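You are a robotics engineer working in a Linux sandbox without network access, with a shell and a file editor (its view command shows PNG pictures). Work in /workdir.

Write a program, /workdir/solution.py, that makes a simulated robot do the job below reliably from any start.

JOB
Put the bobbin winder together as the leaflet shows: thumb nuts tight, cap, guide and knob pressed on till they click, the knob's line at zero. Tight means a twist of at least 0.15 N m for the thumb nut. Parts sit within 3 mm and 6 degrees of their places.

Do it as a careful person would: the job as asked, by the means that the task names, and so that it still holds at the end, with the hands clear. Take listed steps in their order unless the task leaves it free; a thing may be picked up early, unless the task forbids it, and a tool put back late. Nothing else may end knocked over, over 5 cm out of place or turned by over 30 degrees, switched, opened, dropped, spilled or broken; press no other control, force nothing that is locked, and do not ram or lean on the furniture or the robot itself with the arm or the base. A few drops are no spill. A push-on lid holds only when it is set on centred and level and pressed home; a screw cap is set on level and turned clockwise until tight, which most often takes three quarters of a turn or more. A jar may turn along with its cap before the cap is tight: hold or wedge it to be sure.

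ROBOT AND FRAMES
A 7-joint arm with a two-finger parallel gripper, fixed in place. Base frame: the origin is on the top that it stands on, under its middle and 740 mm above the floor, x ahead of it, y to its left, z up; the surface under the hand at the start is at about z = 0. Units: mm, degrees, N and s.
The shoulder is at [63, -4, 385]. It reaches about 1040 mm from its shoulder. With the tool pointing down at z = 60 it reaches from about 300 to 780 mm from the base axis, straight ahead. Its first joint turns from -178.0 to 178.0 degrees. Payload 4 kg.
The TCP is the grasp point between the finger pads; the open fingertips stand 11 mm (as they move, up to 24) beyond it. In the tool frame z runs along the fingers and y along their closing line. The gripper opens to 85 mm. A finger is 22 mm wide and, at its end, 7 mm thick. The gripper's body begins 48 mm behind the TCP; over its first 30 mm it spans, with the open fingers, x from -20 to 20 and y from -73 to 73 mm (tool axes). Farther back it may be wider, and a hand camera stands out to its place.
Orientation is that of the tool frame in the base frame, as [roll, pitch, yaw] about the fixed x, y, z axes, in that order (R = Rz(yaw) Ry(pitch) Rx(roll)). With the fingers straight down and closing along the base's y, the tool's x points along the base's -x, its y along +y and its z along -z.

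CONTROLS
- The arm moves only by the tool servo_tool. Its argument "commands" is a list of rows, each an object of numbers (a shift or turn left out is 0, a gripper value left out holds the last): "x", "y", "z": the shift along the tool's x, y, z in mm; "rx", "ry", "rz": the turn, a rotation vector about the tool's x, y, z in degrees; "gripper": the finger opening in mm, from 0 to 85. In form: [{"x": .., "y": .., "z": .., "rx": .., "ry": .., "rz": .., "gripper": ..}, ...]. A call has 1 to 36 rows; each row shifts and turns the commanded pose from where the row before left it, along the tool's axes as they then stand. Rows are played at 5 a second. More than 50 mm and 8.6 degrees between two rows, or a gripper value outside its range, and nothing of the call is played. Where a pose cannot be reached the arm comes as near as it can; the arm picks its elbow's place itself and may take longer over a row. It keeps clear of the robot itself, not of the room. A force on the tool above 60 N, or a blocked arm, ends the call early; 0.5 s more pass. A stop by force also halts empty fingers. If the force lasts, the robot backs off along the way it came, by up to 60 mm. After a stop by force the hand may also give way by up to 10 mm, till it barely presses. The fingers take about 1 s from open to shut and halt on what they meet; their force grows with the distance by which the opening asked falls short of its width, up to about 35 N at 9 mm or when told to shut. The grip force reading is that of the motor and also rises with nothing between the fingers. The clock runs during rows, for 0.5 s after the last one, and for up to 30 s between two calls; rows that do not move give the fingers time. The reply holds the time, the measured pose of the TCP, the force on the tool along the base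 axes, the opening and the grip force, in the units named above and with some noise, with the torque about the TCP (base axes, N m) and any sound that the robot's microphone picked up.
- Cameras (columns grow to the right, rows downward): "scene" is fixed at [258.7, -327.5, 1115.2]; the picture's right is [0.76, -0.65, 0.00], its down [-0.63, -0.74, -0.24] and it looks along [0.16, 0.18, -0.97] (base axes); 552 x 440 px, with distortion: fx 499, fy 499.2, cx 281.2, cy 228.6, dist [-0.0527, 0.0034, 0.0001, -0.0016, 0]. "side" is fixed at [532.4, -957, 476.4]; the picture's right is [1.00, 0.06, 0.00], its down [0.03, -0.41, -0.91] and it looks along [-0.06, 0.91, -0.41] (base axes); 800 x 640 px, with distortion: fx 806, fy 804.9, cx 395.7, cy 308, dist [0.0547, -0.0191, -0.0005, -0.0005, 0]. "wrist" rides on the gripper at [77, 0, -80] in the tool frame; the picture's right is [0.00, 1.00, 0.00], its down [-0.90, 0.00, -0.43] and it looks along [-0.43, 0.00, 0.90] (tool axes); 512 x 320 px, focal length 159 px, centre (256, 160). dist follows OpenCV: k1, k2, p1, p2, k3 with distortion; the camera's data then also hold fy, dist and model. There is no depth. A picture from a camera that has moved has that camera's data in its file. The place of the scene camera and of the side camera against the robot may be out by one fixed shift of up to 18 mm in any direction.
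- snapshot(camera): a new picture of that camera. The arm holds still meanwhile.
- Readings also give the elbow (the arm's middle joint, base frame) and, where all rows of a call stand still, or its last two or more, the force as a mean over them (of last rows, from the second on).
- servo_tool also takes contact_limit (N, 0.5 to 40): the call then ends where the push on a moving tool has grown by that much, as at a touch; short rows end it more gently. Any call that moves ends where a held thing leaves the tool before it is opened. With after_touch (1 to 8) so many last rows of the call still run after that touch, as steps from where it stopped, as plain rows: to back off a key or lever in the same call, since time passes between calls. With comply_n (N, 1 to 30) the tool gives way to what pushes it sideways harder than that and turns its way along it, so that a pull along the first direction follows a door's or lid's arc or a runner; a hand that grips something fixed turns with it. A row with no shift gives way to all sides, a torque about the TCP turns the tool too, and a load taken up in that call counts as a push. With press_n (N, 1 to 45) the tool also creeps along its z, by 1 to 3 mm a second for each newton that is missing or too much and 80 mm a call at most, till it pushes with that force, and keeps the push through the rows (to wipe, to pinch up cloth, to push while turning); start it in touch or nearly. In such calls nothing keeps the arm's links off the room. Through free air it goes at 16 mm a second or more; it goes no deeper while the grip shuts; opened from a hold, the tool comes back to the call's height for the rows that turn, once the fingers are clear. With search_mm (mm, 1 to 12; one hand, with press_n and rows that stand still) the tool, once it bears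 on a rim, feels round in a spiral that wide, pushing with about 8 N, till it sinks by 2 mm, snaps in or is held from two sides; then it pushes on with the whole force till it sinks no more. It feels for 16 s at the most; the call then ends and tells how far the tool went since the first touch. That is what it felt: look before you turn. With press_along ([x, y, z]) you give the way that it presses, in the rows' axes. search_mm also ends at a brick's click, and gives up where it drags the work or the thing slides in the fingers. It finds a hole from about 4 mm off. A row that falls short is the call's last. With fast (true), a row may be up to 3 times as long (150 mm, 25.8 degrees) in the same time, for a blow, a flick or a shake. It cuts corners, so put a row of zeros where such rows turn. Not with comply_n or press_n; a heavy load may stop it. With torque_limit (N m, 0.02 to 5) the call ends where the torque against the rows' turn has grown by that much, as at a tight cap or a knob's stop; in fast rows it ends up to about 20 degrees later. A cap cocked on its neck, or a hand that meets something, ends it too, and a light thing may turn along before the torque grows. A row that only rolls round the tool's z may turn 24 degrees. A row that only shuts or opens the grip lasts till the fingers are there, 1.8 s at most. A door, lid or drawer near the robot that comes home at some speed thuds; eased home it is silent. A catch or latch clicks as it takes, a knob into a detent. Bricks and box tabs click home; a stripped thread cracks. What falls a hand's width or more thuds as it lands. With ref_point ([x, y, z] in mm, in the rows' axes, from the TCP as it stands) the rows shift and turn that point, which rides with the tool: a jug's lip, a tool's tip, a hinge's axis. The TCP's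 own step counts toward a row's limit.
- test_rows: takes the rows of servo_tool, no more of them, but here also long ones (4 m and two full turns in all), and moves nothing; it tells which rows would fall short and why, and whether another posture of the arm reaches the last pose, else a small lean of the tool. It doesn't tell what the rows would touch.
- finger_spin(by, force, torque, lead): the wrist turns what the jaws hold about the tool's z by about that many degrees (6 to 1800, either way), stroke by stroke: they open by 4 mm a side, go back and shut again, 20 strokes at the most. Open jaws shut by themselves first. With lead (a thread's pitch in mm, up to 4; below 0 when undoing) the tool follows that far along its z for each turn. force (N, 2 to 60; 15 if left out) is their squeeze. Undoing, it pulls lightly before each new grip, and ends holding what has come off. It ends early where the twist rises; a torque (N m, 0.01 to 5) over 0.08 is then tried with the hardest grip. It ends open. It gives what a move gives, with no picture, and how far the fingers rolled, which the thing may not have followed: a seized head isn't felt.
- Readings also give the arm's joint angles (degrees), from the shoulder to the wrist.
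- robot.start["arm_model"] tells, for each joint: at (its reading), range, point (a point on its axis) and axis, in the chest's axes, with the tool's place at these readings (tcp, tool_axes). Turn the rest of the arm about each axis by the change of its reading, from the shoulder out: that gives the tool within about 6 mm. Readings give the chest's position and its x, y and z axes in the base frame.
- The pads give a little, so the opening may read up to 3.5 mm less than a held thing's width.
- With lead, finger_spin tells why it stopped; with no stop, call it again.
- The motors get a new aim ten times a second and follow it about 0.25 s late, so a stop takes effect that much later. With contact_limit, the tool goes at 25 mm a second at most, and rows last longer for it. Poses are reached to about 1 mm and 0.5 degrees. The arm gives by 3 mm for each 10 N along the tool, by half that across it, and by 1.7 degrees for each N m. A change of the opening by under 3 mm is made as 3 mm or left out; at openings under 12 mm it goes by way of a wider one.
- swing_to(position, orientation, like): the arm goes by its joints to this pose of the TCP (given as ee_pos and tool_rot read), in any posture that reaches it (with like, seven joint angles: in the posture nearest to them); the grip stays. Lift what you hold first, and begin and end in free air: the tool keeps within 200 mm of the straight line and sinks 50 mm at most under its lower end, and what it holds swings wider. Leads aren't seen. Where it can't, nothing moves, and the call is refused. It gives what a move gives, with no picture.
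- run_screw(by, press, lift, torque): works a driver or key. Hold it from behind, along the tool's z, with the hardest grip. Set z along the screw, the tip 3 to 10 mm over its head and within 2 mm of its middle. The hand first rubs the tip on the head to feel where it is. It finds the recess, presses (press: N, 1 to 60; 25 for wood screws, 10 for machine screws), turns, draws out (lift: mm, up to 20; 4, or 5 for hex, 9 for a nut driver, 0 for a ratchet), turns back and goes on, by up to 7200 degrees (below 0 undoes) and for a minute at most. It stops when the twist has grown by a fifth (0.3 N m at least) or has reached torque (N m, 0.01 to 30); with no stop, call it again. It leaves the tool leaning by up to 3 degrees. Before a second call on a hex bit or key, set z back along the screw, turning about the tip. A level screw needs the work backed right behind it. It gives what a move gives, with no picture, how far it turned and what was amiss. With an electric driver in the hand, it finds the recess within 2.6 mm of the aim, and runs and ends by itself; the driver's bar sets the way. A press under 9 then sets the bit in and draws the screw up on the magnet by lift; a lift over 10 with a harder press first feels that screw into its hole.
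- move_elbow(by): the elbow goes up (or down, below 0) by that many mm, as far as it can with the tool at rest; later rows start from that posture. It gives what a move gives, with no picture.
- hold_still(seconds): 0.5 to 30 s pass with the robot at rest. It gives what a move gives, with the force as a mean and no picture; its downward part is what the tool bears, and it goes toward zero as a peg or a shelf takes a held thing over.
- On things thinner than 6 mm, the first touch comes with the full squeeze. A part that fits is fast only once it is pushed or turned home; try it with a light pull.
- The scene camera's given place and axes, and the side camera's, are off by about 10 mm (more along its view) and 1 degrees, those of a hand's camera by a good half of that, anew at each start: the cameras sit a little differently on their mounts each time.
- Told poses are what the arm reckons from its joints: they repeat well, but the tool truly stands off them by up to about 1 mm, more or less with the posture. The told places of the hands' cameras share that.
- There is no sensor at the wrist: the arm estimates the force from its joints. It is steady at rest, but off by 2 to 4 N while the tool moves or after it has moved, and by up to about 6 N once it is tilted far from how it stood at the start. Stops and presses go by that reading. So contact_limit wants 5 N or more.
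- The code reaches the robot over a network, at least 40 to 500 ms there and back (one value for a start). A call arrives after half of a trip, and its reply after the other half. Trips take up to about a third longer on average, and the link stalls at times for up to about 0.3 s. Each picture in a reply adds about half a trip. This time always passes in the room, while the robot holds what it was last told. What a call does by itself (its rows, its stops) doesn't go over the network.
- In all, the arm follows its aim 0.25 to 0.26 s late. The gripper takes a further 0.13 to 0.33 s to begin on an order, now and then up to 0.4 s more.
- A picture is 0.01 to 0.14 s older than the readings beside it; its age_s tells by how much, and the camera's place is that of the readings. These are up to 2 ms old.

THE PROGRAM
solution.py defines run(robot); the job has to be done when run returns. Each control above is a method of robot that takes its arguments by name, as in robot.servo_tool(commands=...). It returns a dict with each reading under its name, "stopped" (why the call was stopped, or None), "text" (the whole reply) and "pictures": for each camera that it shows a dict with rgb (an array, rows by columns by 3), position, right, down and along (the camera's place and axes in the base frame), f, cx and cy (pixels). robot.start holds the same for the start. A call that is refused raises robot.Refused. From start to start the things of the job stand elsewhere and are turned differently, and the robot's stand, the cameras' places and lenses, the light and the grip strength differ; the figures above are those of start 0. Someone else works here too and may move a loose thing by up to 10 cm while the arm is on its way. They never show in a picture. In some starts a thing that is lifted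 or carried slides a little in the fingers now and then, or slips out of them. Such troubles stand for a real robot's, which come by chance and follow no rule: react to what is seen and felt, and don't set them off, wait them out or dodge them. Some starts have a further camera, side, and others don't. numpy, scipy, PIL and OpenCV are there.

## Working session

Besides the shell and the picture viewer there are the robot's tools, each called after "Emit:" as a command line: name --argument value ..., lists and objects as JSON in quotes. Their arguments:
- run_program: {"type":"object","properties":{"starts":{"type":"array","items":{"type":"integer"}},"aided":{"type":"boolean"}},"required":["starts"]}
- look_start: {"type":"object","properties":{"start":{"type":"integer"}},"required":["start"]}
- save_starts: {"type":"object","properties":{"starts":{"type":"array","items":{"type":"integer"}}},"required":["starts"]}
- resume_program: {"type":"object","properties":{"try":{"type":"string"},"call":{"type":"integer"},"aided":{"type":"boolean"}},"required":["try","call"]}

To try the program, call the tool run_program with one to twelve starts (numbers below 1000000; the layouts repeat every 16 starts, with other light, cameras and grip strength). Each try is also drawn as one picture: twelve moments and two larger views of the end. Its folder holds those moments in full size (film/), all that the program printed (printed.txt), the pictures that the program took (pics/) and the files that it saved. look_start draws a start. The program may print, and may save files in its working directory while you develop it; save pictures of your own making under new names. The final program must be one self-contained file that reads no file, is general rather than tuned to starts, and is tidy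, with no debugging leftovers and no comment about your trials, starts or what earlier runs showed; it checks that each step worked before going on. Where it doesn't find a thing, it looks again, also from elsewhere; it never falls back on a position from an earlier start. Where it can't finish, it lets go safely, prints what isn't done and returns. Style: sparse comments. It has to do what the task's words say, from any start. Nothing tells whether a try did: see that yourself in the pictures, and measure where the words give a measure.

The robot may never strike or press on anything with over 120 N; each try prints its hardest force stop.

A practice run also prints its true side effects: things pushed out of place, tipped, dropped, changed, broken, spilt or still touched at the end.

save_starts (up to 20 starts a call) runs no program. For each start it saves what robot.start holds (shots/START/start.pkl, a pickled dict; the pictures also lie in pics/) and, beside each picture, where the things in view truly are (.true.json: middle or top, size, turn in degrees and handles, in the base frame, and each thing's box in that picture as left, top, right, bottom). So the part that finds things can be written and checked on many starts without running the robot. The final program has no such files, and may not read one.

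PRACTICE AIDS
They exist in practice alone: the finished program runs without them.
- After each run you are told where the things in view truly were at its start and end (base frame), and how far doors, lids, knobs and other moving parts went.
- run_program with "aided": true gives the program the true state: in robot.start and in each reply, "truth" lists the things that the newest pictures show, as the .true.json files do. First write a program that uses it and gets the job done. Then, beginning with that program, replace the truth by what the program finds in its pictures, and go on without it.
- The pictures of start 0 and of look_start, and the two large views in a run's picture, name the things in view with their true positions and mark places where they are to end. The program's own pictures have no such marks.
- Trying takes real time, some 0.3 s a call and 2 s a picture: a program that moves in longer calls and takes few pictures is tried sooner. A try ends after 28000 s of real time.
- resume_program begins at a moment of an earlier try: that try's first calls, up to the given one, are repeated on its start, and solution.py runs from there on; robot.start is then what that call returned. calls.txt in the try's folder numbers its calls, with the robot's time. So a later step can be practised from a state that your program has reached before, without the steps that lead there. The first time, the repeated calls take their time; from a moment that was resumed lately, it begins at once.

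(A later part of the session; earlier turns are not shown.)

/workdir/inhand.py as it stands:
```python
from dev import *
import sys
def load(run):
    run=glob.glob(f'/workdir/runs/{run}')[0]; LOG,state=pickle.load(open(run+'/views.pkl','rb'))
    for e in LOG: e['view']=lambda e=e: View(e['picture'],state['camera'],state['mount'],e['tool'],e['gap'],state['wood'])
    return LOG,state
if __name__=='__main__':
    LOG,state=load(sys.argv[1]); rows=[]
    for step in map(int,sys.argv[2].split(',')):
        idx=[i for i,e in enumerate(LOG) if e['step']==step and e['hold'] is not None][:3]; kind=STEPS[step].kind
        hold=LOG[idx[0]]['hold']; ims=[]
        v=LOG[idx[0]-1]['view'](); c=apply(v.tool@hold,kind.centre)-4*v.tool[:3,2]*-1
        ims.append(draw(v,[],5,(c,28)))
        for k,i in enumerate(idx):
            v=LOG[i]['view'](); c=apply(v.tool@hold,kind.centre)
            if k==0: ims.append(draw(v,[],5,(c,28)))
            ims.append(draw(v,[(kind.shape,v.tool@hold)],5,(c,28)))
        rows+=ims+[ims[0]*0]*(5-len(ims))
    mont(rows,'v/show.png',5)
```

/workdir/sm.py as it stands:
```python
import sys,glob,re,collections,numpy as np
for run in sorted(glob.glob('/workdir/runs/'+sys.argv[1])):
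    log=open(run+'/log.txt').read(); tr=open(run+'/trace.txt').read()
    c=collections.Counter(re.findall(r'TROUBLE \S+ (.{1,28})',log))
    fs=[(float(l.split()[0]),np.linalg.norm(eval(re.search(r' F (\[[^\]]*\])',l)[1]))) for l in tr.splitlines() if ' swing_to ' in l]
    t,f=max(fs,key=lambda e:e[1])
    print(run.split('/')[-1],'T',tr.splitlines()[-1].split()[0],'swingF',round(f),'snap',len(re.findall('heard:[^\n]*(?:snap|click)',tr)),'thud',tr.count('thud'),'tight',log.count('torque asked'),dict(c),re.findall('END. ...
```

Emit:
run_program --starts '[152,153,154,155,156,157,158,159,160,161,162,163]'

```text
start 152: the program ran to its end; ended at 1541 s after 799 calls; force stops 0; side effects: none; picture: runs/046_start152/film.png
truly, at the start (base frame, mm): winder housing middle [496.0, -124.0, 58.0], turned 46.0 degrees; tension base middle [255.0, -204.0, 5.0], turned 118.0 degrees; felt washer middle [286.0, 187.0, 26.0], turned -45.0 degrees; tension disc middle [244.0, 230.0, 26.0], turned -45.0 degrees; tension disc middle [329.0, 145.0, 26.0], turned -45.0 degrees; felt washer middle [371.0, 103.0, 26.0], turned -45.0 degrees; tension spring middle [438.0, 3.0, 8.0], turned -111.0 degrees; stop lever middle [391.0, -29.0, 5.0], turned 126.0 degrees; drive collar middle [592.0, -351.0, 5.0], turned -156.0 degrees; empty bobbin middle [319.0, -345.0, 6.0], turned -88.0 degrees; felt pad middle [191.0, -61.0, 5.0], turned 84.0 degrees; cone holder middle [506.0, 38.0, 21.0], turned -74.0 degrees; quilting thread cone middle [329.0, 405.0, 50.0], turned -79.0 degrees; square mast middle [208.0, 265.0, 89.0], turned -45.0 degrees; eyelet bar middle [808.0, -201.0, 14.0], turned 161.0 degrees; thumb nut middle [202.0, 105.0, 7.0], turned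 137.0 degrees
truly, at the end (base frame, mm): winder housing middle [496.0, -124.0, 58.0], turned 46.0 degrees; tension base middle [528.0, -144.0, 59.0], turned 148.0 degrees; felt washer middle [527.0, -143.0, 74.0], turned -106.0 degrees; tension disc middle [527.0, -144.0, 71.0], turned -60.0 degrees; tension disc middle [527.0, -144.0, 68.0], turned -90.0 degrees; felt washer middle [528.0, -143.0, 65.0], turned -74.0 degrees; tension spring middle [527.0, -144.0, 84.0], turned -83.0 degrees; stop lever middle [554.0, -41.0, 69.0], turned -45.0 degrees; drive collar middle [589.0, -84.0, 59.0], turned 130.0 degrees; empty bobbin middle [589.0, -84.0, 70.0], turned -178.0 degrees; felt pad middle [409.0, -168.0, 59.0], turned 79.0 degrees; cone holder middle [408.0, -167.0, 84.0], turned 31.0 degrees; quilting thread cone middle [408.0, -167.0, 113.0], turned -139.0 degrees; square mast middle [454.0, -121.0, 129.0], turned -135.0 degrees; eyelet bar middle [455.0, -121.0, 198.0], turned 45.0 degrees; thumb nut middle [540.0, -27.0, 81.0], turned 85.0 degrees
left 0 cpu 56

start 153: the program ran to its end; ended at 2560 s after 1039 calls; force stops 0; side effects: none; picture: runs/046_start153/film.png
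truly, at the start (base frame, mm): winder housing middle [414.0, -39.0, 58.0], turned -45.0 degrees; tension base middle [513.0, 45.0, 5.0], turned 130.0 degrees; felt washer middle [289.0, 266.0, 26.0], turned -46.0 degrees; tension disc middle [247.0, 309.0, 26.0], turned -46.0 degrees; tension disc middle [331.0, 223.0, 26.0], turned -46.0 degrees; felt washer middle [373.0, 180.0, 26.0], turned -46.0 degrees; tension spring middle [224.0, -106.0, 8.0], turned 36.0 degrees; stop lever middle [308.0, -172.0, 5.0], turned 160.0 degrees; drive collar middle [603.0, -50.0, 5.0], turned 133.0 degrees; empty bobbin middle [499.0, -198.0, 6.0], turned -128.0 degrees; felt pad middle [397.0, 302.0, 5.0], turned 148.0 degrees; cone holder middle [286.0, 114.0, 21.0], turned -157.0 degrees; quilting thread cone middle [173.0, 255.0, 50.0], turned -21.0 degrees; square mast middle [213.0, 345.0, 89.0], turned -46.0 degrees; eyelet bar middle [769.0, -310.0, 14.0], turned 66.0 degrees; thumb nut middle [201.0, -47.0, 7.0], turned -170.0 degrees
truly, at the end (base frame, mm): winder housing middle [414.0, -39.0, 58.0], turned -45.0 degrees; tension base middle [395.0, -70.0, 59.0], turned 116.0 degrees; felt washer middle [394.0, -70.0, 65.0], turned -105.0 degrees; tension disc middle [395.0, -70.0, 71.0], turned -60.0 degrees; tension disc middle [395.0, -70.0, 68.0], turned -117.0 degrees; felt washer middle [395.0, -70.0, 74.0], turned -174.0 degrees; tension spring middle [395.0, -70.0, 84.0], turned 52.0 degrees; stop lever middle [496.0, -99.0, 69.0], turned -135.0 degrees; drive collar middle [453.0, -132.0, 59.0], turned 77.0 degrees; empty bobbin middle [453.0, -133.0, 70.0], turned -17.0 degrees; felt pad middle [371.0, 49.0, 59.0], turned 81.0 degrees; cone holder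 middle [371.0, 49.0, 84.0], turned -172.0 degrees; quilting thread cone middle [371.0, 49.0, 113.0], turned 24.0 degrees; square mast middle [417.0, 3.0, 129.0], turned 135.0 degrees; eyelet bar middle [418.0, 3.0, 198.0], turned -45.0 degrees; thumb nut middle [510.0, -84.0, 81.0], turned -11.0 degrees
left 0 cpu 86

start 154: the program ran to its end; ended at 1839 s after 981 calls; force stops 0; side effects: none; picture: runs/046_start154/film.png
truly, at the start (base frame, mm): winder housing middle [268.0, -164.0, 58.0], turned -92.0 degrees; tension base middle [131.0, -251.0, 5.0], turned -113.0 degrees; felt washer middle [430.0, 202.0, 26.0], turned -84.0 degrees; tension disc middle [424.0, 262.0, 26.0], turned -84.0 degrees; tension disc middle [435.0, 143.0, 26.0], turned -84.0 degrees; felt washer middle [441.0, 83.0, 26.0], turned -84.0 degrees; tension spring middle [132.0, -58.0, 8.0], turned -53.0 degrees; stop lever middle [87.0, -174.0, 5.0], turned 76.0 degrees; drive collar middle [425.0, -30.0, 5.0], turned -62.0 degrees; empty bobbin middle [273.0, -399.0, 6.0], turned -135.0 degrees; felt pad middle [225.0, 64.0, 5.0], turned 148.0 degrees; cone holder middle [351.0, 18.0, 21.0], turned -178.0 degrees; quilting thread cone middle [222.0, 242.0, 50.0], turned -74.0 degrees; square mast middle [419.0, 312.0, 89.0], turned -84.0 degrees; eyelet bar middle [404.0, -200.0, 14.0], turned -80.0 degrees; thumb nut middle [348.0, 254.0, 7.0], turned 94.0 degrees
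truly, at the end (base frame, mm): winder housing middle [268.0, -164.0, 58.0], turned -92.0 degrees; tension base middle [232.0, -171.0, 59.0], turned -55.0 degrees; felt washer middle [231.0, -170.0, 74.0], turned -152.0 degrees; tension disc middle [231.0, -171.0, 71.0], turned -92.0 degrees; tension disc middle [231.0, -171.0, 68.0], turned -153.0 degrees; felt washer middle [231.0, -170.0, 65.0], turned -137.0 degrees; tension spring middle [231.0, -171.0, 84.0], turned 172.0 degrees; stop lever middle [278.0, -265.0, 69.0], turned 177.0 degrees; drive collar middle [226.0, -257.0, 59.0], turned -95.0 degrees; empty bobbin middle [226.0, -256.0, 70.0], turned -137.0 degrees; felt pad middle [304.0, -74.0, 59.0], turned 118.0 degrees; cone holder middle [304.0, -73.0, 84.0], turned 165.0 degrees; quilting thread cone middle [304.0, -73.0, 113.0], turned -152.0 degrees; square mast middle [301.0, -139.0, 129.0], turned -93.0 degrees; eyelet bar middle [301.0, -139.0, 198.0], turned -92.0 degrees; thumb nut middle [299.0, -265.0, 81.0], turned -154.0 degrees
left 0 cpu 97

start 155: the program ran to its end; ended at 1748 s after 840 calls; force stops 0; side effects: none; picture: runs/046_start155/film.png
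truly, at the start (base frame, mm): winder housing middle [451.0, 55.0, 58.0], turned -59.0 degrees; tension base middle [268.0, 140.0, 5.0], turned 76.0 degrees; felt washer middle [232.0, 299.0, 26.0], turned -48.0 degrees; tension disc middle [192.0, 344.0, 26.0], turned -48.0 degrees; tension disc middle [272.0, 255.0, 26.0], turned -48.0 degrees; felt washer middle [312.0, 210.0, 26.0], turned -48.0 degrees; tension spring middle [10.0, 436.0, 8.0], turned 128.0 degrees; stop lever middle [336.0, -148.0, 5.0], turned -175.0 degrees; drive collar middle [571.0, -245.0, 5.0], turned 4.0 degrees; empty bobbin middle [413.0, -206.0, 6.0], turned 35.0 degrees; felt pad middle [166.0, -85.0, 5.0], turned 150.0 degrees; cone holder middle [297.0, 344.0, 21.0], turned -139.0 degrees; quilting thread cone middle [7.0, 269.0, 50.0], turned -23.0 degrees; square mast middle [158.0, 381.0, 89.0], turned -48.0 degrees; eyelet bar middle [710.0, -42.0, 14.0], turned -12.0 degrees; thumb nut middle [158.0, 223.0, 7.0], turned -20.0 degrees
truly, at the end (base frame, mm): winder housing middle [451.0, 55.0, 58.0], turned -59.0 degrees; tension base middle [425.0, 30.0, 59.0], turned 47.0 degrees; felt washer middle [424.0, 29.0, 74.0], turned -104.0 degrees; tension disc middle [424.0, 29.0, 71.0], turned -44.0 degrees; tension disc middle [424.0, 29.0, 68.0], turned -103.0 degrees; felt washer middle [424.0, 29.0, 65.0], turned -88.0 degrees; tension spring middle [424.0, 29.0, 84.0], turned -96.0 degrees; stop lever middle [517.0, -22.0, 69.0], turned -148.0 degrees; drive collar middle [467.0, -45.0, 59.0], turned -100.0 degrees; empty bobbin middle [467.0, -45.0, 70.0], turned 67.0 degrees; felt pad middle [431.0, 150.0, 59.0], turned -162.0 degrees; cone holder middle [430.0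, 150.0, 84.0], turned -167.0 degrees; quilting thread cone middle [430.0, 150.0, 113.0], turned -52.0 degrees; square mast middle [464.0, 95.0, 129.0], turned 31.0 degrees; eyelet bar middle [464.0, 95.0, 198.0], turned -59.0 degrees; thumb nut middle [533.0, -12.0, 81.0], turned -102.0 degrees
left 0 cpu 60

start 156: the program ran to its end; ended at 1575 s after 806 calls; force stops 0; side effects: none; picture: runs/046_start156/film.png
truly, at the start (base frame, mm): winder housing middle [438.0, -64.0, 58.0], turned 71.0 degrees; tension base middle [446.0, 364.0, 5.0], turned -159.0 degrees; felt washer middle [251.0, 294.0, 26.0], turned -45.0 degrees; tension disc middle [208.0, 336.0, 26.0], turned -45.0 degrees; tension disc middle [293.0, 251.0, 26.0], turned -45.0 degrees; felt washer middle [336.0, 209.0, 26.0], turned -45.0 degrees; tension spring middle [188.0, 195.0, 8.0], turned -97.0 degrees; stop lever middle [626.0, -135.0, 5.0], turned -99.0 degrees; drive collar middle [585.0, -382.0, 5.0], turned 91.0 degrees; empty bobbin middle [324.0, -259.0, 6.0], turned 9.0 degrees; felt pad middle [240.0, 54.0, 5.0], turned -41.0 degrees; cone holder middle [83.0, 379.0, 21.0], turned 146.0 degrees; quilting thread cone middle [278.0, 478.0, 50.0], turned -75.0 degrees; square mast middle [173.0, 371.0, 89.0], turned -45.0 degrees; eyelet bar middle [724.0, -211.0, 14.0], turned -9.0 degrees; thumb nut middle [130.0, 297.0, 7.0], turned 25.0 degrees
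truly, at the end (base frame, mm): winder housing middle [437.0, -64.0, 58.0], turned 71.0 degrees; tension base middle [474.0, -69.0, 59.0], turned 91.0 degrees; felt washer middle [474.0, -68.0, 74.0], turned -110.0 degrees; tension disc middle [474.0, -68.0, 71.0], turned -50.0 degrees; tension disc middle [475.0, -68.0, 68.0], turned -81.0 degrees; felt washer middle [474.0, -69.0, 65.0], turned -80.0 degrees; tension spring middle [474.0, -69.0, 84.0], turned -162.0 degrees; stop lever middle [456.0, 36.0, 69.0], turned -19.0 degrees; drive collar middle [504.0, 13.0, 59.0], turned 116.0 degrees; empty bobbin middle [504.0, 12.0, 70.0], turned 50.0 degrees; felt pad middle [377.0, -141.0, 59.0], turned -108.0 degrees; cone holder middle [377.0, -141.0, 84.0], turned 156.0 degrees; quilting thread cone middle [377.0, -141.0, 113.0], turned 41.0 degrees; square mast middle [398.0, -79.0, 129.0], turned 71.0 degrees; eyelet bar middle [398.0, -80.0, 198.0], turned -109.0 degrees; thumb nut middle [436.0, 42.0, 81.0], turned 119.0 degrees
left 0 cpu 63

start 157: the program ran to its end; ended at 1674 s after 819 calls; force stops 0; side effects: none; picture: runs/046_start157/film.png
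truly, at the start (base frame, mm): winder housing middle [177.0, -438.0, 58.0], turned 8.0 degrees; tension base middle [561.0, -40.0, 5.0], turned -108.0 degrees; felt washer middle [375.0, 34.0, 26.0], turned -88.0 degrees; tension disc middle [373.0, 94.0, 26.0], turned -88.0 degrees; tension disc middle [377.0, -25.0, 26.0], turned -88.0 degrees; felt washer middle [379.0, -85.0, 26.0], turned -88.0 degrees; tension spring middle [79.0, -317.0, 8.0], turned -160.0 degrees; stop lever middle [222.0, -560.0, 5.0], turned -165.0 degrees; drive collar middle [321.0, -255.0, 5.0], turned -82.0 degrees; empty bobbin middle [145.0, -580.0, 6.0], turned -130.0 degrees; felt pad middle [248.0, -245.0, 5.0], turned 125.0 degrees; cone holder middle [266.0, 207.0, 21.0], turned 56.0 degrees; quilting thread cone middle [456.0, 163.0, 50.0], turned -176.0 degrees; square mast middle [371.0, 144.0, 89.0], turned -88.0 degrees; eyelet bar middle [431.0, -526.0, 14.0], turned 94.0 degrees; thumb nut middle [403.0, -185.0, 7.0], turned 34.0 degrees
truly, at the end (base frame, mm): winder housing middle [177.0, -438.0, 58.0], turned 9.0 degrees; tension base middle [191.0, -472.0, 59.0], turned 95.0 degrees; felt washer middle [190.0, -472.0, 74.0], turned -133.0 degrees; tension disc middle [190.0, -472.0, 71.0], turned -127.0 degrees; tension disc middle [190.0, -472.0, 68.0], turned -171.0 degrees; felt washer middle [191.0, -472.0, 65.0], turned -156.0 degrees; tension spring middle [190.0, -472.0, 84.0], turned 92.0 degrees; stop lever middle [274.0, -408.0, 69.0], turned -82.0 degrees; drive collar middle [276.0, -462.0, 59.0], turned -109.0 degrees; empty bobbin middle [275.0, -461.0, 70.0], turned 27.0 degrees; felt pad middle [81.0, -419.0, 59.0], turned 66.0 degrees;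 cone holder middle [81.0, -420.0, 84.0], turned 64.0 degrees; quilting thread cone middle [82.0, -420.0, 113.0], turned -22.0 degrees; square mast middle [145.0, -410.0, 129.0], turned -171.0 degrees; eyelet bar middle [145.0, -410.0, 198.0], turned 8.0 degrees; thumb nut middle [190.0, -472.0, 99.0], turned -54.0 degrees
left 0 cpu 59

start 158: the program ran to its end; ended at 1692 s after 781 calls; force stops 0; side effects: none; picture: runs/046_start158/film.png
truly, at the start (base frame, mm): winder housing middle [520.0, -115.0, 58.0], turned 125.0 degrees; tension base middle [186.0, 164.0, 5.0], turned 138.0 degrees; felt washer middle [322.0, 223.0, 26.0], turned -45.0 degrees; tension disc middle [279.0, 265.0, 26.0], turned -45.0 degrees; tension disc middle [364.0, 180.0, 26.0], turned -45.0 degrees; felt washer middle [407.0, 138.0, 26.0], turned -45.0 degrees; tension spring middle [205.0, 238.0, 8.0], turned 69.0 degrees; stop lever middle [351.0, -212.0, 5.0], turned 81.0 degrees; drive collar middle [336.0, -126.0, 5.0], turned -148.0 degrees; empty bobbin middle [458.0, -304.0, 6.0], turned -90.0 degrees; felt pad middle [377.0, 304.0, 5.0], turned -84.0 degrees; cone holder middle [344.0, 1.0, 21.0], turned -177.0 degrees; quilting thread cone middle [464.0, 357.0, 50.0], turned -113.0 degrees; square mast middle [244.0, 301.0, 89.0], turned -45.0 degrees; eyelet bar middle [768.0, -256.0, 14.0], turned -40.0 degrees; thumb nut middle [224.0, 3.0, 7.0], turned 52.0 degrees
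truly, at the end (base frame, mm): winder housing middle [520.0, -115.0, 58.0], turned 125.0 degrees; tension base middle [545.0, -88.0, 59.0], turned -53.0 degrees; felt washer middle [544.0, -88.0, 74.0], turned -100.0 degrees; tension disc middle [545.0, -88.0, 71.0], turned -56.0 degrees; tension disc middle [545.0, -88.0, 68.0], turned -86.0 degrees; felt washer middle [545.0, -88.0, 65.0], turned -71.0 degrees; tension spring middle [545.0, -88.0, 84.0], turned -106.0 degrees; stop lever middle [451.0, -42.0, 69.0], turned 35.0 degrees; drive collar middle [497.0, -15.0, 59.0], turned -113.0 degrees; empty bobbin middle [496.0, -16.0, 70.0], turned 4.0 degrees; felt pad middle [546.0, -209.0, 59.0], turned -113.0 degrees; cone holder middle [547.0, -208.0, 84.0], turned 158.0 degrees; quilting thread cone middle [546.0, -208.0, 113.0], turned -107.0 degrees; square mast middle [509.0, -155.0, 129.0], turned 124.0 degrees; eyelet bar middle [509.0, -156.0, 198.0], turned -56.0 degrees; thumb nut middle [545.0, -87.0, 99.0], turned -13.0 degrees
left 0 cpu 72

start 159: the program ran to its end; ended at 2305 s after 1176 calls; force stops 0; side effects: none; picture: runs/046_start159/film.png
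truly, at the start (base frame, mm): winder housing middle [156.0, -243.0, 58.0], turned -178.0 degrees; tension base middle [340.0, -305.0, 5.0], turned 85.0 degrees; felt washer middle [368.0, 62.0, 26.0], turned -89.0 degrees; tension disc middle [368.0, 122.0, 26.0], turned -89.0 degrees; tension disc middle [369.0, 2.0, 26.0], turned -89.0 degrees; felt washer middle [370.0, -58.0, 26.0], turned -89.0 degrees; tension spring middle [466.0, -38.0, 8.0], turned 87.0 degrees; stop lever middle [382.0, -455.0, 5.0], turned 59.0 degrees; drive collar middle [216.0, -409.0, 5.0], turned 28.0 degrees; empty bobbin middle [40.0, -479.0, 6.0], turned 52.0 degrees; felt pad middle [360.0, -200.0, 5.0], turned 115.0 degrees; cone holder middle [219.0, -103.0, 21.0], turned -27.0 degrees; quilting thread cone middle [277.0, 130.0, 50.0], turned -93.0 degrees; square mast middle [367.0, 172.0, 89.0], turned -89.0 degrees; eyelet bar middle [401.0, -663.0, 14.0], turned -18.0 degrees; thumb nut middle [285.0, -49.0, 7.0], turned 88.0 degrees
truly, at the end (base frame, mm): winder housing middle [156.0, -243.0, 58.0], turned -178.0 degrees; tension base middle [146.0, -208.0, 59.0], turned 58.0 degrees; felt washer middle [146.0, -209.0, 74.0], turned -179.0 degrees; tension disc middle [146.0, -209.0, 71.0], turned -119.0 degrees; tension disc middle [146.0, -208.0, 68.0], turned -165.0 degrees; felt washer middle [146.0, -208.0, 65.0], turned -153.0 degrees; tension spring middle [146.0, -208.0, 84.0], turned -7.0 degrees; stop lever middle [57.0, -262.0, 69.0], turned 92.0 degrees; drive collar middle [60.0, -208.0, 59.0], turned 16.0 degrees; empty bobbin middle [60.0, -209.0, 70.0], turned 54.0 degrees; felt pad middle [248.0, -272.0, 59.0], turned 127.0 degrees; cone holder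 middle [249.0, -273.0, 84.0], turned -71.0 degrees; quilting thread cone middle [250.0, -272.0, 113.0], turned -106.0 degrees; square mast middle [184.0, -274.0, 129.0], turned -88.0 degrees; eyelet bar middle [184.0, -274.0, 198.0], turned 2.0 degrees; thumb nut middle [57.0, -283.0, 81.0], turned 0.0 degrees
left 0 cpu 134

start 160: the program ran to its end; ended at 1739 s after 871 calls; force stops 0; side effects: none; picture: runs/046_start160/film.png
truly, at the start (base frame, mm): winder housing middle [469.0, -42.0, 58.0], turned -60.0 degrees; tension base middle [259.0, 50.0, 5.0], turned 10.0 degrees; felt washer middle [308.0, 298.0, 26.0], turned -48.0 degrees; tension disc middle [268.0, 343.0, 26.0], turned -48.0 degrees; tension disc middle [348.0, 254.0, 26.0], turned -48.0 degrees; felt washer middle [389.0, 209.0, 26.0], turned -48.0 degrees; tension spring middle [93.0, 229.0, 8.0], turned -38.0 degrees; stop lever middle [390.0, -186.0, 5.0], turned 74.0 degrees; drive collar middle [645.0, -422.0, 5.0], turned 98.0 degrees; empty bobbin middle [566.0, -261.0, 6.0], turned -62.0 degrees; felt pad middle [216.0, -55.0, 5.0], turned -105.0 degrees; cone holder middle [228.0, 459.0, 21.0], turned -94.0 degrees; quilting thread cone middle [195.0, 274.0, 50.0], turned 43.0 degrees; square mast middle [234.0, 380.0, 89.0], turned -48.0 degrees; eyelet bar middle [643.0, -13.0, 14.0], turned -55.0 degrees; thumb nut middle [237.0, 193.0, 7.0], turned 100.0 degrees
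truly, at the end (base frame, mm): winder housing middle [469.0, -42.0, 58.0], turned -60.0 degrees; tension base middle [443.0, -67.0, 59.0], turned -31.0 degrees; felt washer middle [442.0, -67.0, 74.0], turned -120.0 degrees; tension disc middle [442.0, -67.0, 71.0], turned -60.0 degrees; tension disc middle [442.0, -68.0, 68.0], turned -106.0 degrees; felt washer middle [442.0, -68.0, 65.0], turned -89.0 degrees; tension spring middle [442.0, -68.0, 84.0], turned -155.0 degrees; stop lever middle [533.0, -121.0, 69.0], turned -149.0 degrees; drive collar middle [484.0, -143.0, 59.0], turned 8.0 degrees; empty bobbin middle [484.0, -143.0, 70.0], turned -17.0 degrees; felt pad middle [451.0, 53.0, 59.0], turned -78.0 degrees; cone holder middle [451.0, 54.0, 84.0], turned -19.0 degrees; quilting thread cone middle [450.0, 53.0, 113.0], turned 83.0 degrees; square mast middle [483.0, -3.0, 129.0], turned 30.0 degrees; eyelet bar middle [483.0, -3.0, 198.0], turned 121.0 degrees; thumb nut middle [442.0, -68.0, 99.0], turned 17.0 degrees
left 0 cpu 61

start 161: the program ran to its end; ended at 2010 s after 1009 calls; force stops 0; side effects: none; picture: runs/046_start161/film.png
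truly, at the start (base frame, mm): winder housing middle [527.0, -38.0, 58.0], turned 132.0 degrees; tension base middle [325.0, -24.0, 5.0], turned -119.0 degrees; felt washer middle [298.0, 211.0, 26.0], turned -42.0 degrees; tension disc middle [254.0, 251.0, 26.0], turned -42.0 degrees; tension disc middle [342.0, 170.0, 26.0], turned -42.0 degrees; felt washer middle [387.0, 130.0, 26.0], turned -42.0 degrees; tension spring middle [334.0, 347.0, 8.0], turned -126.0 degrees; stop lever middle [445.0, -131.0, 5.0], turned 179.0 degrees; drive collar middle [672.0, -326.0, 5.0], turned 165.0 degrees; empty bobbin middle [532.0, -237.0, 6.0], turned 66.0 degrees; felt pad middle [303.0, -208.0, 5.0], turned 139.0 degrees; cone holder middle [357.0, -73.0, 21.0], turned 126.0 degrees; quilting thread cone middle [177.0, 388.0, 50.0], turned 175.0 degrees; square mast middle [217.0, 285.0, 89.0], turned -42.0 degrees; eyelet bar middle [517.0, -454.0, 14.0], turned 49.0 degrees; thumb nut middle [292.0, 67.0, 7.0], turned -7.0 degrees
truly, at the end (base frame, mm): winder housing middle [527.0, -38.0, 58.0], turned 132.0 degrees; tension base middle [549.0, -7.0, 59.0], turned -83.0 degrees; felt washer middle [548.0, -8.0, 74.0], turned -91.0 degrees; tension disc middle [549.0, -8.0, 71.0], turned -49.0 degrees; tension disc middle [549.0, -8.0, 68.0], turned -79.0 degrees; felt washer middle [548.0, -8.0, 65.0], turned -56.0 degrees; tension spring middle [549.0, -8.0, 84.0], turned 49.0 degrees; stop lever middle [450.0, 27.0, 69.0], turned 42.0 degrees; drive collar middle [493.0, 58.0, 59.0], turned 142.0 degrees; empty bobbin middle [493.0, 58.0, 70.0], turned 14.0 degrees; felt pad middle [564.0, -128.0, 59.0], turned 144.0 degrees; cone holder middle [564.0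, -128.0, 84.0], turned 117.0 degrees; quilting thread cone middle [564.0, -129.0, 113.0], turned 170.0 degrees; square mast middle [521.0, -79.0, 129.0], turned -49.0 degrees; eyelet bar middle [521.0, -80.0, 198.0], turned 131.0 degrees; thumb nut middle [549.0, -8.0, 99.0], turned -63.0 degrees
left 0 cpu 105

start 162: the program ran to its end; ended at 1726 s after 780 calls; force stops 0; side effects: none; picture: runs/046_start162/film.png
truly, at the start (base frame, mm): winder housing middle [413.0, -109.0, 58.0], turned -42.0 degrees; tension base middle [243.0, -172.0, 5.0], turned 176.0 degrees; felt washer middle [312.0, 186.0, 26.0], turned -42.0 degrees; tension disc middle [267.0, 226.0, 26.0], turned -42.0 degrees; tension disc middle [357.0, 146.0, 26.0], turned -42.0 degrees; felt washer middle [401.0, 106.0, 26.0], turned -42.0 degrees; tension spring middle [315.0, -277.0, 8.0], turned 100.0 degrees; stop lever middle [774.0, -360.0, 5.0], turned 69.0 degrees; drive collar middle [639.0, -101.0, 5.0], turned -43.0 degrees; empty bobbin middle [419.0, -305.0, 6.0], turned 6.0 degrees; felt pad middle [519.0, -15.0, 5.0], turned 137.0 degrees; cone holder middle [434.0, 52.0, 21.0], turned 119.0 degrees; quilting thread cone middle [107.0, 333.0, 50.0], turned -90.0 degrees; square mast middle [230.0, 259.0, 89.0], turned -42.0 degrees; eyelet bar middle [798.0, -189.0, 14.0], turned 114.0 degrees; thumb nut middle [294.0, 41.0, 7.0], turned -74.0 degrees
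truly, at the end (base frame, mm): winder housing middle [413.0, -109.0, 58.0], turned -42.0 degrees; tension base middle [394.0, -142.0, 59.0], turned -166.0 degrees; felt washer middle [394.0, -141.0, 74.0], turned -102.0 degrees; tension disc middle [394.0, -141.0, 71.0], turned -72.0 degrees; tension disc middle [394.0, -141.0, 68.0], turned -102.0 degrees; felt washer middle [395.0, -141.0, 65.0], turned -87.0 degrees; tension spring middle [395.0, -141.0, 84.0], turned 118.0 degrees; stop lever middle [498.0, -165.0, 69.0], turned -133.0 degrees; drive collar middle [457.0, -200.0, 59.0], turned 110.0 degrees; empty bobbin middle [457.0, -200.0, 70.0], turned 143.0 degrees; felt pad middle [366.0, -24.0, 59.0], turned 121.0 degrees; cone holder middle [367.0, -24.0, 84.0], turned 92.0 degrees; quilting thread cone middle [368.0, -24.0, 113.0], turned -103.0 degrees; square mast middle [415.0, -67.0, 129.0], turned -133.0 degrees; eyelet bar middle [415.0, -68.0, 198.0], turned -43.0 degrees; thumb nut middle [395.0, -141.0, 99.0], turned 162.0 degrees
left 0 cpu 47

start 163: the program ran to its end; ended at 1792 s after 800 calls; force stops 0; side effects: none; picture: runs/046_start163/film.png
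truly, at the start (base frame, mm): winder housing middle [450.0, -81.0, 58.0], turned -46.0 degrees; tension base middle [273.0, -126.0, 5.0], turned 160.0 degrees; felt washer middle [328.0, 220.0, 26.0], turned -47.0 degrees; tension disc middle [287.0, 264.0, 26.0], turned -47.0 degrees; tension disc middle [368.0, 176.0, 26.0], turned -47.0 degrees; felt washer middle [409.0, 132.0, 26.0], turned -47.0 degrees; tension spring middle [458.0, 282.0, 8.0], turned -120.0 degrees; stop lever middle [528.0, 87.0, 5.0], turned -27.0 degrees; drive collar middle [737.0, -209.0, 5.0], turned 125.0 degrees; empty bobbin middle [673.0, -346.0, 6.0], turned -50.0 degrees; felt pad middle [356.0, -233.0, 5.0], turned -74.0 degrees; cone holder middle [527.0, 7.0, 21.0], turned -136.0 degrees; quilting thread cone middle [225.0, 404.0, 50.0], turned 169.0 degrees; square mast middle [253.0, 301.0, 89.0], turned -47.0 degrees; eyelet bar middle [851.0, -151.0, 14.0], turned 180.0 degrees; thumb nut middle [234.0, 29.0, 7.0], turned -82.0 degrees
truly, at the end (base frame, mm): winder housing middle [450.0, -81.0, 58.0], turned -46.0 degrees; tension base middle [430.0, -112.0, 59.0], turned 179.0 degrees; felt washer middle [429.0, -111.0, 74.0], turned -107.0 degrees; tension disc middle [430.0, -112.0, 71.0], turned -62.0 degrees; tension disc middle [429.0, -111.0, 68.0], turned -92.0 degrees; felt washer middle [430.0, -111.0, 65.0], turned -91.0 degrees; tension spring middle [430.0, -112.0, 84.0], turned 140.0 degrees; stop lever middle [531.0, -143.0, 69.0], turned -136.0 degrees; drive collar middle [488.0, -175.0, 59.0], turned -3.0 degrees; empty bobbin middle [488.0, -175.0, 70.0], turned -155.0 degrees; felt pad middle [410.0, 8.0, 59.0], turned -44.0 degrees; cone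 holder middle [410.0, 8.0, 84.0], turned 72.0 degrees; quilting thread cone middle [411.0, 8.0, 113.0], turned -12.0 degrees; square mast middle [455.0, -40.0, 129.0], turned 43.0 degrees; eyelet bar middle [455.0, -40.0, 198.0], turned 133.0 degrees; thumb nut middle [545.0, -128.0, 81.0], turned -136.0 degrees
left 0 cpu 51
```

```bash
cd /workdir; python sm.py '046_*'; OMP_NUM_THREADS=1 timeout 500 python kn.py '046_*' | cut -c1-120; grep -h "   rack \[" runs/046_*/log.txt
```

```text
046_start152 T 1540.7 swingF 5 snap 3 thud 0 tight 2 {} []
046_start153 T 2559.8 swingF 4 snap 3 thud 0 tight 2 {'the part slipped out of the ': 1} []
046_start154 T 1839.0 swingF 5 snap 3 thud 1 tight 2 {'the part slipped out of the ': 2} []
046_start155 T 1747.4 swingF 4 snap 3 thud 0 tight 2 {'the part lies the other way ': 1} []
046_start156 T 1575.4 swingF 5 snap 3 thud 1 tight 2 {'the part slipped out of the ': 1} []
046_start157 T 1674.3 swingF 4 snap 3 thud 0 tight 2 {} []
046_start158 T 1691.8 swingF 4 snap 3 thud 0 tight 2 {} []
046_start159 T 2304.7 swingF 4 snap 3 thud 1 tight 2 {'the part slipped out of the ': 2, 'the part has moved': 1} []
046_start160 T 1738.7 swingF 4 snap 3 thud 1 tight 2 {'the part slipped out of the ': 2, 'the part lies the other way ': 1} []
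046_start161 T 2010.2 swingF 4 snap 3 thud 0 tight 2 {'the part has moved': 1} []
046_start162 T 1725.4 swingF 3 snap 3 thud 0 tight 2 {} []
046_start163 T 1791.5 swingF 5 snap 3 thud 0 tight 2 {'the part has moved': 1} []
046_start152 line -0.5@0.5 0.1@0.6 -0.2@0.7 -0.2@0.9 -4.1@1.3 -0.9@1.1 clicks 3 tight 2
046_start153 line -0.1@0.9 -0.8@1.1 -0.6@1.2 -0.9@1.3 -0.6@1.3 -0.5@1.3 clicks 3 tight 2
046_start154 line 0.4@0.9 0.6@1.0 -0.6@1.6 0.6@1.7 0.9@1.8 -0.4@1.8 clicks 3 tight 2
046_start155 line -0.6@0.9 0.4@1.3 -0.8@1.3 0.4@1.4 1.5@0.9 0.1@1.0 clicks 3 tight 2
046_start156 line -0.9@0.7 -1.3@0.7 -1.4@0.7 -0.7@0.8 -0.6@1.1 -1.5@0.9 clicks 3 tight 2
046_start157 line -0.4@0.6 -0.6@0.7 -0.3@0.9 -0.2@1.0 -0.3@1.0 -0.7@0.9 clicks 3 tight 2
046_start158 line 0.8@0.7 -0.0@0.8 0.5@0.7 -0.3@1.1 0.2@1.1 -0.6@1.0 clicks 3 tight 2
046_start159 line -2.0@1.0 -1.6@1.4 0.3@1.4 -1.0@1.5 -0.9@1.0 -1.8@1.5 clicks 3 tight 2
046_start160 line -0.8@0.9 -2.4@0.8 -0.4@0.8 -1.6@1.2 -1.4@1.3 0.1@1.3 clicks 3 tight 2
046_start161 line 0.0@0.8 0.3@1.0 1.3@1.0 -0.1@1.1 0.3@1.1 -0.0@1.3 clicks 3 tight 2
046_start162 line 0.1@1.2 0.1@1.4 2.1@0.9 1.0@1.2 0.0@1.5 3.7@1.0 clicks 3 tight 2
046_start163 line -1.0@0.7 -0.7@0.8 -0.4@1.1 -0.3@1.3 -0.5@1.1 -0.5@1.4 clicks 3 tight 2
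   rack [0.71 0.71 0.29 0.29 0.29]
   rack [0.58 0.58 0.39 0.44 0.35]
   rack [0.66 0.65 0.3  0.31 0.34]
   rack [0.82 0.81 0.36 0.44 0.38]
   rack [0.64 0.65 0.39 0.36 0.29]
   rack [0.61 0.6  0.3  0.35 0.36]
   rack [0.53 0.51 0.19 0.22 0.22]
   rack [0.8  0.79 0.33 0.36 0.31]
   rack [0.68 0.69 0.36 0.34 0.38]
   rack [0.7  0.68 0.37 0.41 0.36]
   rack [0.69 0.7  0.32 0.24 0.42]
   rack [0.45 0.45 0.33 0.36 0.27]
```

```bash
cd /workdir; for r in 153 159 161; do echo == $r; grep -v "^   \(measure\|track\|review\|near\|tick\|on pin\|down\|enter 0.0  \|new\|press\|spun\)" runs/046_start$r/log.txt | cut -c1-150; done
```

```text
== 153
base t 245.7 nothing [512.  46.   5.] lean 0.0 tilt -10.0 cost 0.2 
washer t 304.1 rack [372. 180.  25.] lean 0.0 tilt -10.0 cost 0.2 
washer t 391.5 rack [288. 265.  25.] lean 0.0 tilt -10.0 cost 0.2 
disc t 448.5 rack [330. 223.  25.] lean 0.0 tilt -10.0 cost 0.2 
disc t 502.7 rack [246. 308.  25.] lean 0.0 tilt -20.0 cost 0.4 
   gone guide [ 742. -381.    7.]
   hint washer 0.87 [425. -63.  55.]
   settled 0.8 (array([425., -64.,  55.]), np.float64(0.0))  3
washer t 795.4 nothing [425. -64.  55.] lean 0.0 tilt 35.0 cost 0.9 
spring t 904.0 nothing [ 223. -107.    8.] lean 0.0 tilt -30.0 cost 0.6 
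nut t 953.2 nothing [ 589. -318.    9.] lean 0.0 tilt 10.0 cost 0.1 
   enter 0.0 BLOCKED -6.1 off [ 0.1 -0.7] F [-0.2, 1.4, 1.5]
nut t 1027.3 pin [394. -70. 107.] lean 1.0 tilt 0.0 cost 0.2 
collar t 1234.2 nothing [603. -50.   5.] lean 0.0 tilt 0.0 cost 0.0 
bobbin t 1288.1 nothing [ 499. -197.    6.] lean 0.0 tilt 0.0 cost 0.0 
   enter 0.0 BLOCKED -1.5 off [ 0.3 -0.6] F [0.1, 0.0, -0.2]
   felt -20.1 off [ 0.  -1.7] None ['chest position: [0.0, -0.2, 384.8]', 'chest axes: [[1.0, 0.0, 0.0001], [0.0, 1.0, 0.0], [-0.0001, 0.0, 1.0]]']
cap t 1374.2 nothing [ 519. -380.    6.] lean 0.0 tilt 0.0 cost 0.0 
lever t 1430.1 nothing [ 315. -174.    5.] lean 0.0 tilt -20.0 cost 0.4 
nut t 1482.3 nothing [201. -48.   9.] lean 0.0 tilt 30.0 cost 0.7 
   refused [  15.   50.   33.  128.  -26.   42. -141.] [-17.  -0.   0. 118. -15.  35.  28.] 2
   enter 0.0 BLOCKED -6.2 off [0.1 0.2] F [-0.1, 0.3, -0.6]
nut t 1574.2 pin [510. -84.  89.] lean 2.0 tilt 0.0 cost 0.0 
guide t 1794.1 nothing [ 629. -387.    7.] lean 90.0 tilt -45.0 cost 0.2 
   settled 0.7 (array([ 631., -377.,    8.]), np.float64(90.0))  3
guide t 1833.3 nothing [ 631. -377.    8.] lean 90.0 tilt 0.0 cost 0.0 stage
   settled 0.72 (array([ 389., -332.,    7.]), np.float64(90.0))  3
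guide t 1894.8 nothing [ 389. -332.    7.] lean 90.0 tilt -35.0 cost 0.2 
knob t 1958.0 nothing [236. 162.   8.] lean 0.0 tilt 30.0 cost 0.7 
   enter 0.0 BLOCKED -1.6 off [-0.1 -0.5] F [-1.5, 2.4, -0.5]
   felt -8.0 off [-0.1 -0.1] stopped in row 5: it sank and bears again, or is held from two sides; the commanded pose is now the measured one ['chest 
pad t 2073.3 nothing [396. 303.   4.] lean 0.0 tilt -10.0 cost 0.2 
   enter 0.0 BLOCKED -3.1 off [ 0.2 -0.3] F [-0.5, 0.6, 0.3]
holder t 2145.4 nothing [285. 113.  20.] lean 0.0 tilt -20.0 cost 0.4 
cone t 2196.7 nothing [173. 254.  44.] lean 0.0 tilt 10.0 cost 0.4 
mast t 2268.5 rack [211. 345.  88.] lean 0.0 tilt 0.0 cost 0.0 
   rack [0.58 0.58 0.39 0.44 0.35]
bar t 2337.4 nothing [ 770. -312.   13.] lean 0.0 tilt 0.0 cost 4.3 stage
   TROUBLE 2374.9 the part slipped out of the fingers
   settled 0.64 (array([ 776., -429.,   11.]), np.float64(90.0))  3
bar t 2413.1 nothing [ 776. -429.   11.] lean 90.0 tilt 55.0 cost 1.0 stage
   settled 0.65 (array([ 391., -329.,   14.]), np.float64(0.0))  3
bar t 2491.5 nothing [ 391. -329.   14.] lean 0.0 tilt 0.0 cost 0.1 
== 159
base t 189.2 nothing [ 339. -306.    5.] lean 0.0 tilt -20.0 cost 0.4 
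washer t 232.7 rack [370. -59.  25.] lean 0.0 tilt -20.0 cost 0.4 
disc t 270.0 rack [368.   1.  25.] lean 0.0 tilt -20.0 cost 0.4 
disc t 309.9 rack [367. 122.  25.] lean 0.0 tilt -20.0 cost 0.5 
washer t 350.4 rack [367.  63.  25.] lean 0.0 tilt -20.0 cost 0.4 
spring t 390.5 nothing [465. -39.   8.] lean 0.0 tilt -20.0 cost 0.4 
nut t 433.2 nothing [ 379. -527.   10.] lean 0.0 tilt -20.0 cost 0.4 
   enter 0.0 BLOCKED -5.9 off [-0.3  0.4] F [0.2, 0.6, 1.5]
nut t 484.0 pin [ 146. -208.  107.] lean 3.0 tilt 2.0 cost 2.8 
nut t 581.9 pin [ 146. -208.  107.] lean 4.0 tilt -2.0 cost 2.8 
nut t 686.0 pin [ 146. -208.  105.] lean 1.0 tilt 2.0 cost 4.4 
nut t 798.7 pin [ 146. -208.  104.] lean 0.0 tilt -4.0 cost 2.7 
nut t 931.2 pin [ 146. -208.  103.] lean 0.0 tilt -4.0 cost 3.2 
nut t 1012.0 pin [ 146. -208.  103.] lean 0.0 tilt 4.0 cost 3.9 
collar t 1086.7 nothing [ 215. -409.    4.] lean 0.0 tilt -20.0 cost 0.4 
bobbin t 1126.5 nothing [  38. -479.    6.] lean 0.0 tilt -20.0 cost 0.4 
cap t 1164.3 nothing [ 298. -554.    6.] lean 0.0 tilt -20.0 cost 0.4 
   TROUBLE 1190.2 the part slipped out of the fingers
   settled 0.81 (array([ 165., -348.,    8.]), np.float64(90.0))  3
cap t 1207.6 nothing [ 165. -348.    8.] lean 90.0 tilt -20.0 cost 0.4 stage
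   settled 0.83 (array([  60., -479.,    8.]), np.float64(90.0))  3
cap t 1253.8 nothing [  60. -479.    8.] lean 90.0 tilt 0.0 cost 0.0 stage
   settled 0.76 (array([  60., -480.,    8.]), np.float64(90.0))  3
cap t 1309.9 nothing [  60. -480.    8.] lean 90.0 tilt 45.0 cost 0.6 stage
   settled 0.88 (array([  56., -478.,    6.]), np.float64(0.0))  3
cap t 1371.2 nothing [  56. -478.    6.] lean 0.0 tilt -20.0 cost 0.4 
lever t 1418.4 nothing [ 377. -462.    5.] lean 0.0 tilt -20.0 cost 0.4 
   TROUBLE 1429.2 the part has moved
   leaning 0.02 46
   settled 0.01 (array([ 362., -461.,    5.]), np.float64(0.0))  3
   settled 0.8 (array([ 321., -440.,    5.]), np.float64(0.0))  3
lever t 1465.8 nothing [ 321. -440.    5.] lean 0.0 tilt -20.0 cost 0.4 
nut t 1502.9 nothing [285. -49.   9.] lean 0.0 tilt -20.0 cost 0.6 
   TROUBLE 1525.7 the part slipped out of the fingers
   hint nut 0.84 [ 221. -223.   63.]
   settled 0.74 (array([ 221., -223.,   64.]), np.float64(0.0))  3
nut t 1611.2 nothing [ 221. -223.   64.] lean 0.0 tilt -20.0 cost 0.4 
nut t 1655.8 pin [  56. -283.   89.] lean 2.0 tilt 0.0 cost 0.8 
guide t 1847.1 nothing [ 198. -538.    7.] lean 90.0 tilt 0.0 cost 0.0 stage
   settled 0.65 (array([ 211., -449.,    8.]), np.float64(90.0))  3
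guide t 1890.8 nothing [ 211. -449.    8.] lean 90.0 tilt 45.0 cost 0.7 
   enter 0.0 BLOCKED -2.0 off [ 0.3 -0. ] F [0.3, -0.9, 2.0]
   felt -10.0 off [-0.4  0.6] None ['chest position: [0.2, -0.0, 384.7]', 'chest axes: [[1.0, 0.0, 0.0], [0.0, 1.0, -0.0001], [0.0, 0.0001, 1.0]]']
guide t 1980.8 pin [ 118. -277.   64.] lean 0.0 tilt -10.0 cost 0.4 
knob t 2005.0 nothing [225. -11.   8.] lean 0.0 tilt 30.0 cost 0.7 
pad t 2066.8 nothing [ 359. -201.    4.] lean 0.0 tilt -10.0 cost 0.2 
holder t 2117.6 nothing [ 219. -103.   21.] lean 0.0 tilt -30.0 cost 0.6 
cone t 2157.8 nothing [276. 130.  45.] lean 0.0 tilt 10.0 cost 0.5 
   gone bobbin [253. 150.  13.]
mast t 2215.5 rack [366. 171.  88.] lean 0.0 tilt 0.0 cost 0.1 
   rack [0.8  0.79 0.33 0.36 0.31]
bar t 2261.2 nothing [ 400. -663.   13.] lean 0.0 tilt 20.0 cost 0.3 
== 161
base t 202.3 nothing [325. -22.   5.] lean 0.0 tilt -20.0 cost 0.5 
washer t 248.8 rack [387. 130.  25.] lean 0.0 tilt -10.0 cost 0.2 
disc t 286.3 rack [342. 171.  25.] lean 0.0 tilt -10.0 cost 0.3 
disc t 323.3 rack [253. 252.  25.] lean 0.0 tilt -20.0 cost 0.4 
washer t 363.5 rack [296. 211.  25.] lean 0.0 tilt -10.0 cost 0.4 
spring t 404.4 nothing [334. 347.   8.] lean 0.0 tilt 10.0 cost 0.1 
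   enter 0.0 BLOCKED -2.2 off [0.2 0. ] F [0.4, 0.0, 2.1]
   felt -29.1 off [0.3 0.4] stopped in row 5: it sank and bears again, or is held from two sides; the commanded pose is now the measured one ['chest a
nut t 463.9 nothing [293.  69.   9.] lean 0.0 tilt -20.0 cost 0.5 
   enter 0.0 BLOCKED -6.4 off [-0.1 -0.4] F [-0.4, -0.4, 1.2]
nut t 517.9 pin [548.  -7. 107.] lean 5.0 tilt 0.0 cost 0.0 
collar t 715.9 nothing [ 669. -326.    5.] lean 0.0 tilt 0.0 cost 0.0 
bobbin t 761.3 nothing [ 530. -236.    6.] lean 0.0 tilt 0.0 cost 0.0 
cap t 807.7 nothing [ 656. -256.    6.] lean 0.0 tilt 0.0 cost 0.0 
lever t 852.5 nothing [ 451. -130.    5.] lean 0.0 tilt 20.0 cost 0.3 
nut t 898.4 nothing [ 697. -210.    9.] lean 0.0 tilt 10.0 cost 0.1 
   enter 0.0 BLOCKED -6.5 off [-0.   0.3] F [0.4, -0.2, 1.8]
nut t 961.3 pin [434.  14.  89.] lean 3.0 tilt 0.0 cost 0.2 
guide t 1174.1 nothing [ 746. -385.    7.] lean 90.0 tilt -45.0 cost 0.4 
   enter 0.0 BLOCKED 2.9 off [-0.6  0.3] F [2.6, -1.1, -0.4]
   felt -0.7 off [-1.8  5.9] None ['chest position: [-0.1, -0.0, 384.8]', 'chest axes: [[1.0, 0.0, 0.0001], [0.0, 1.0, 0.0], [-0.0001, 0.0, 1.0]]']
   enter 0.0 BLOCKED -0.5 off [-0.3 -0.5] F [1.3, -1.0, 0.7]
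   felt -4.6 off [1.7 1.8] None ['chest position: [-0.1, -0.0, 384.8]', 'chest axes: [[1.0, 0.0, 0.0001], [0.0, 1.0, 0.0], [-0.0001, 0.0, 1.0]]']
   hint guide 0.57 [493.  -7.  62.]
   settled 0.63 (array([492.,  -6.,  62.]), np.float64(90.0))  3
guide t 1549.5 nothing [492.  -6.  62.] lean 90.0 tilt -45.0 cost 0.4 
knob t 1597.0 nothing [154.  71.   8.] lean 0.0 tilt 30.0 cost 0.8 
   enter 0.0 BLOCKED -3.3 off [ 0.2 -0.1] F [0.8, -1.6, -2.0]
   felt -10.4 off [-0.1 -0.4] None ['chest position: [-0.1, -0.0, 384.8]', 'chest axes: [[1.0, 0.0, 0.0001], [0.0, 1.0, 0.0], [-0.0001, 0.0, 1.0]]']
pad t 1685.5 nothing [ 301. -207.    4.] lean 0.0 tilt -20.0 cost 0.4 
   TROUBLE 1697.9 the part has moved
   leaning 0.04 45
   settled 0.03 (array([ 311., -202.,   27.]), np.float64(90.0))  3
   settled 0.68 (array([ 350., -145.,    4.]), np.float64(0.0))  3
pad t 1729.9 nothing [ 350. -145.    4.] lean 0.0 tilt -20.0 cost 0.4 
holder t 1783.9 nothing [357. -71.  21.] lean 0.0 tilt -20.0 cost 0.4 
   enter 0.0 BLOCKED -1.5 off [ 0.1 -0.1] F [2.2, -0.8, -0.1]
   felt -60.0 off [1.1 0.6] None ['chest position: [-0.1, -0.0, 384.8]', 'chest axes: [[1.0, 0.0, 0.0001], [0.0, 1.0, 0.0], [-0.0001, 0.0, 1.0]]']
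cone t 1861.4 nothing [177. 389.  45.] lean 0.0 tilt -10.0 cost 0.3 
mast t 1920.4 rack [217. 285.  88.] lean 0.0 tilt 10.0 cost 0.1 
   gone bobbin [134. 420.   5.]
   rack [0.7  0.68 0.37 0.41 0.36]
bar t 1968.7 nothing [ 517. -454.   13.] lean 0.0 tilt 0.0 cost 0.0 
```

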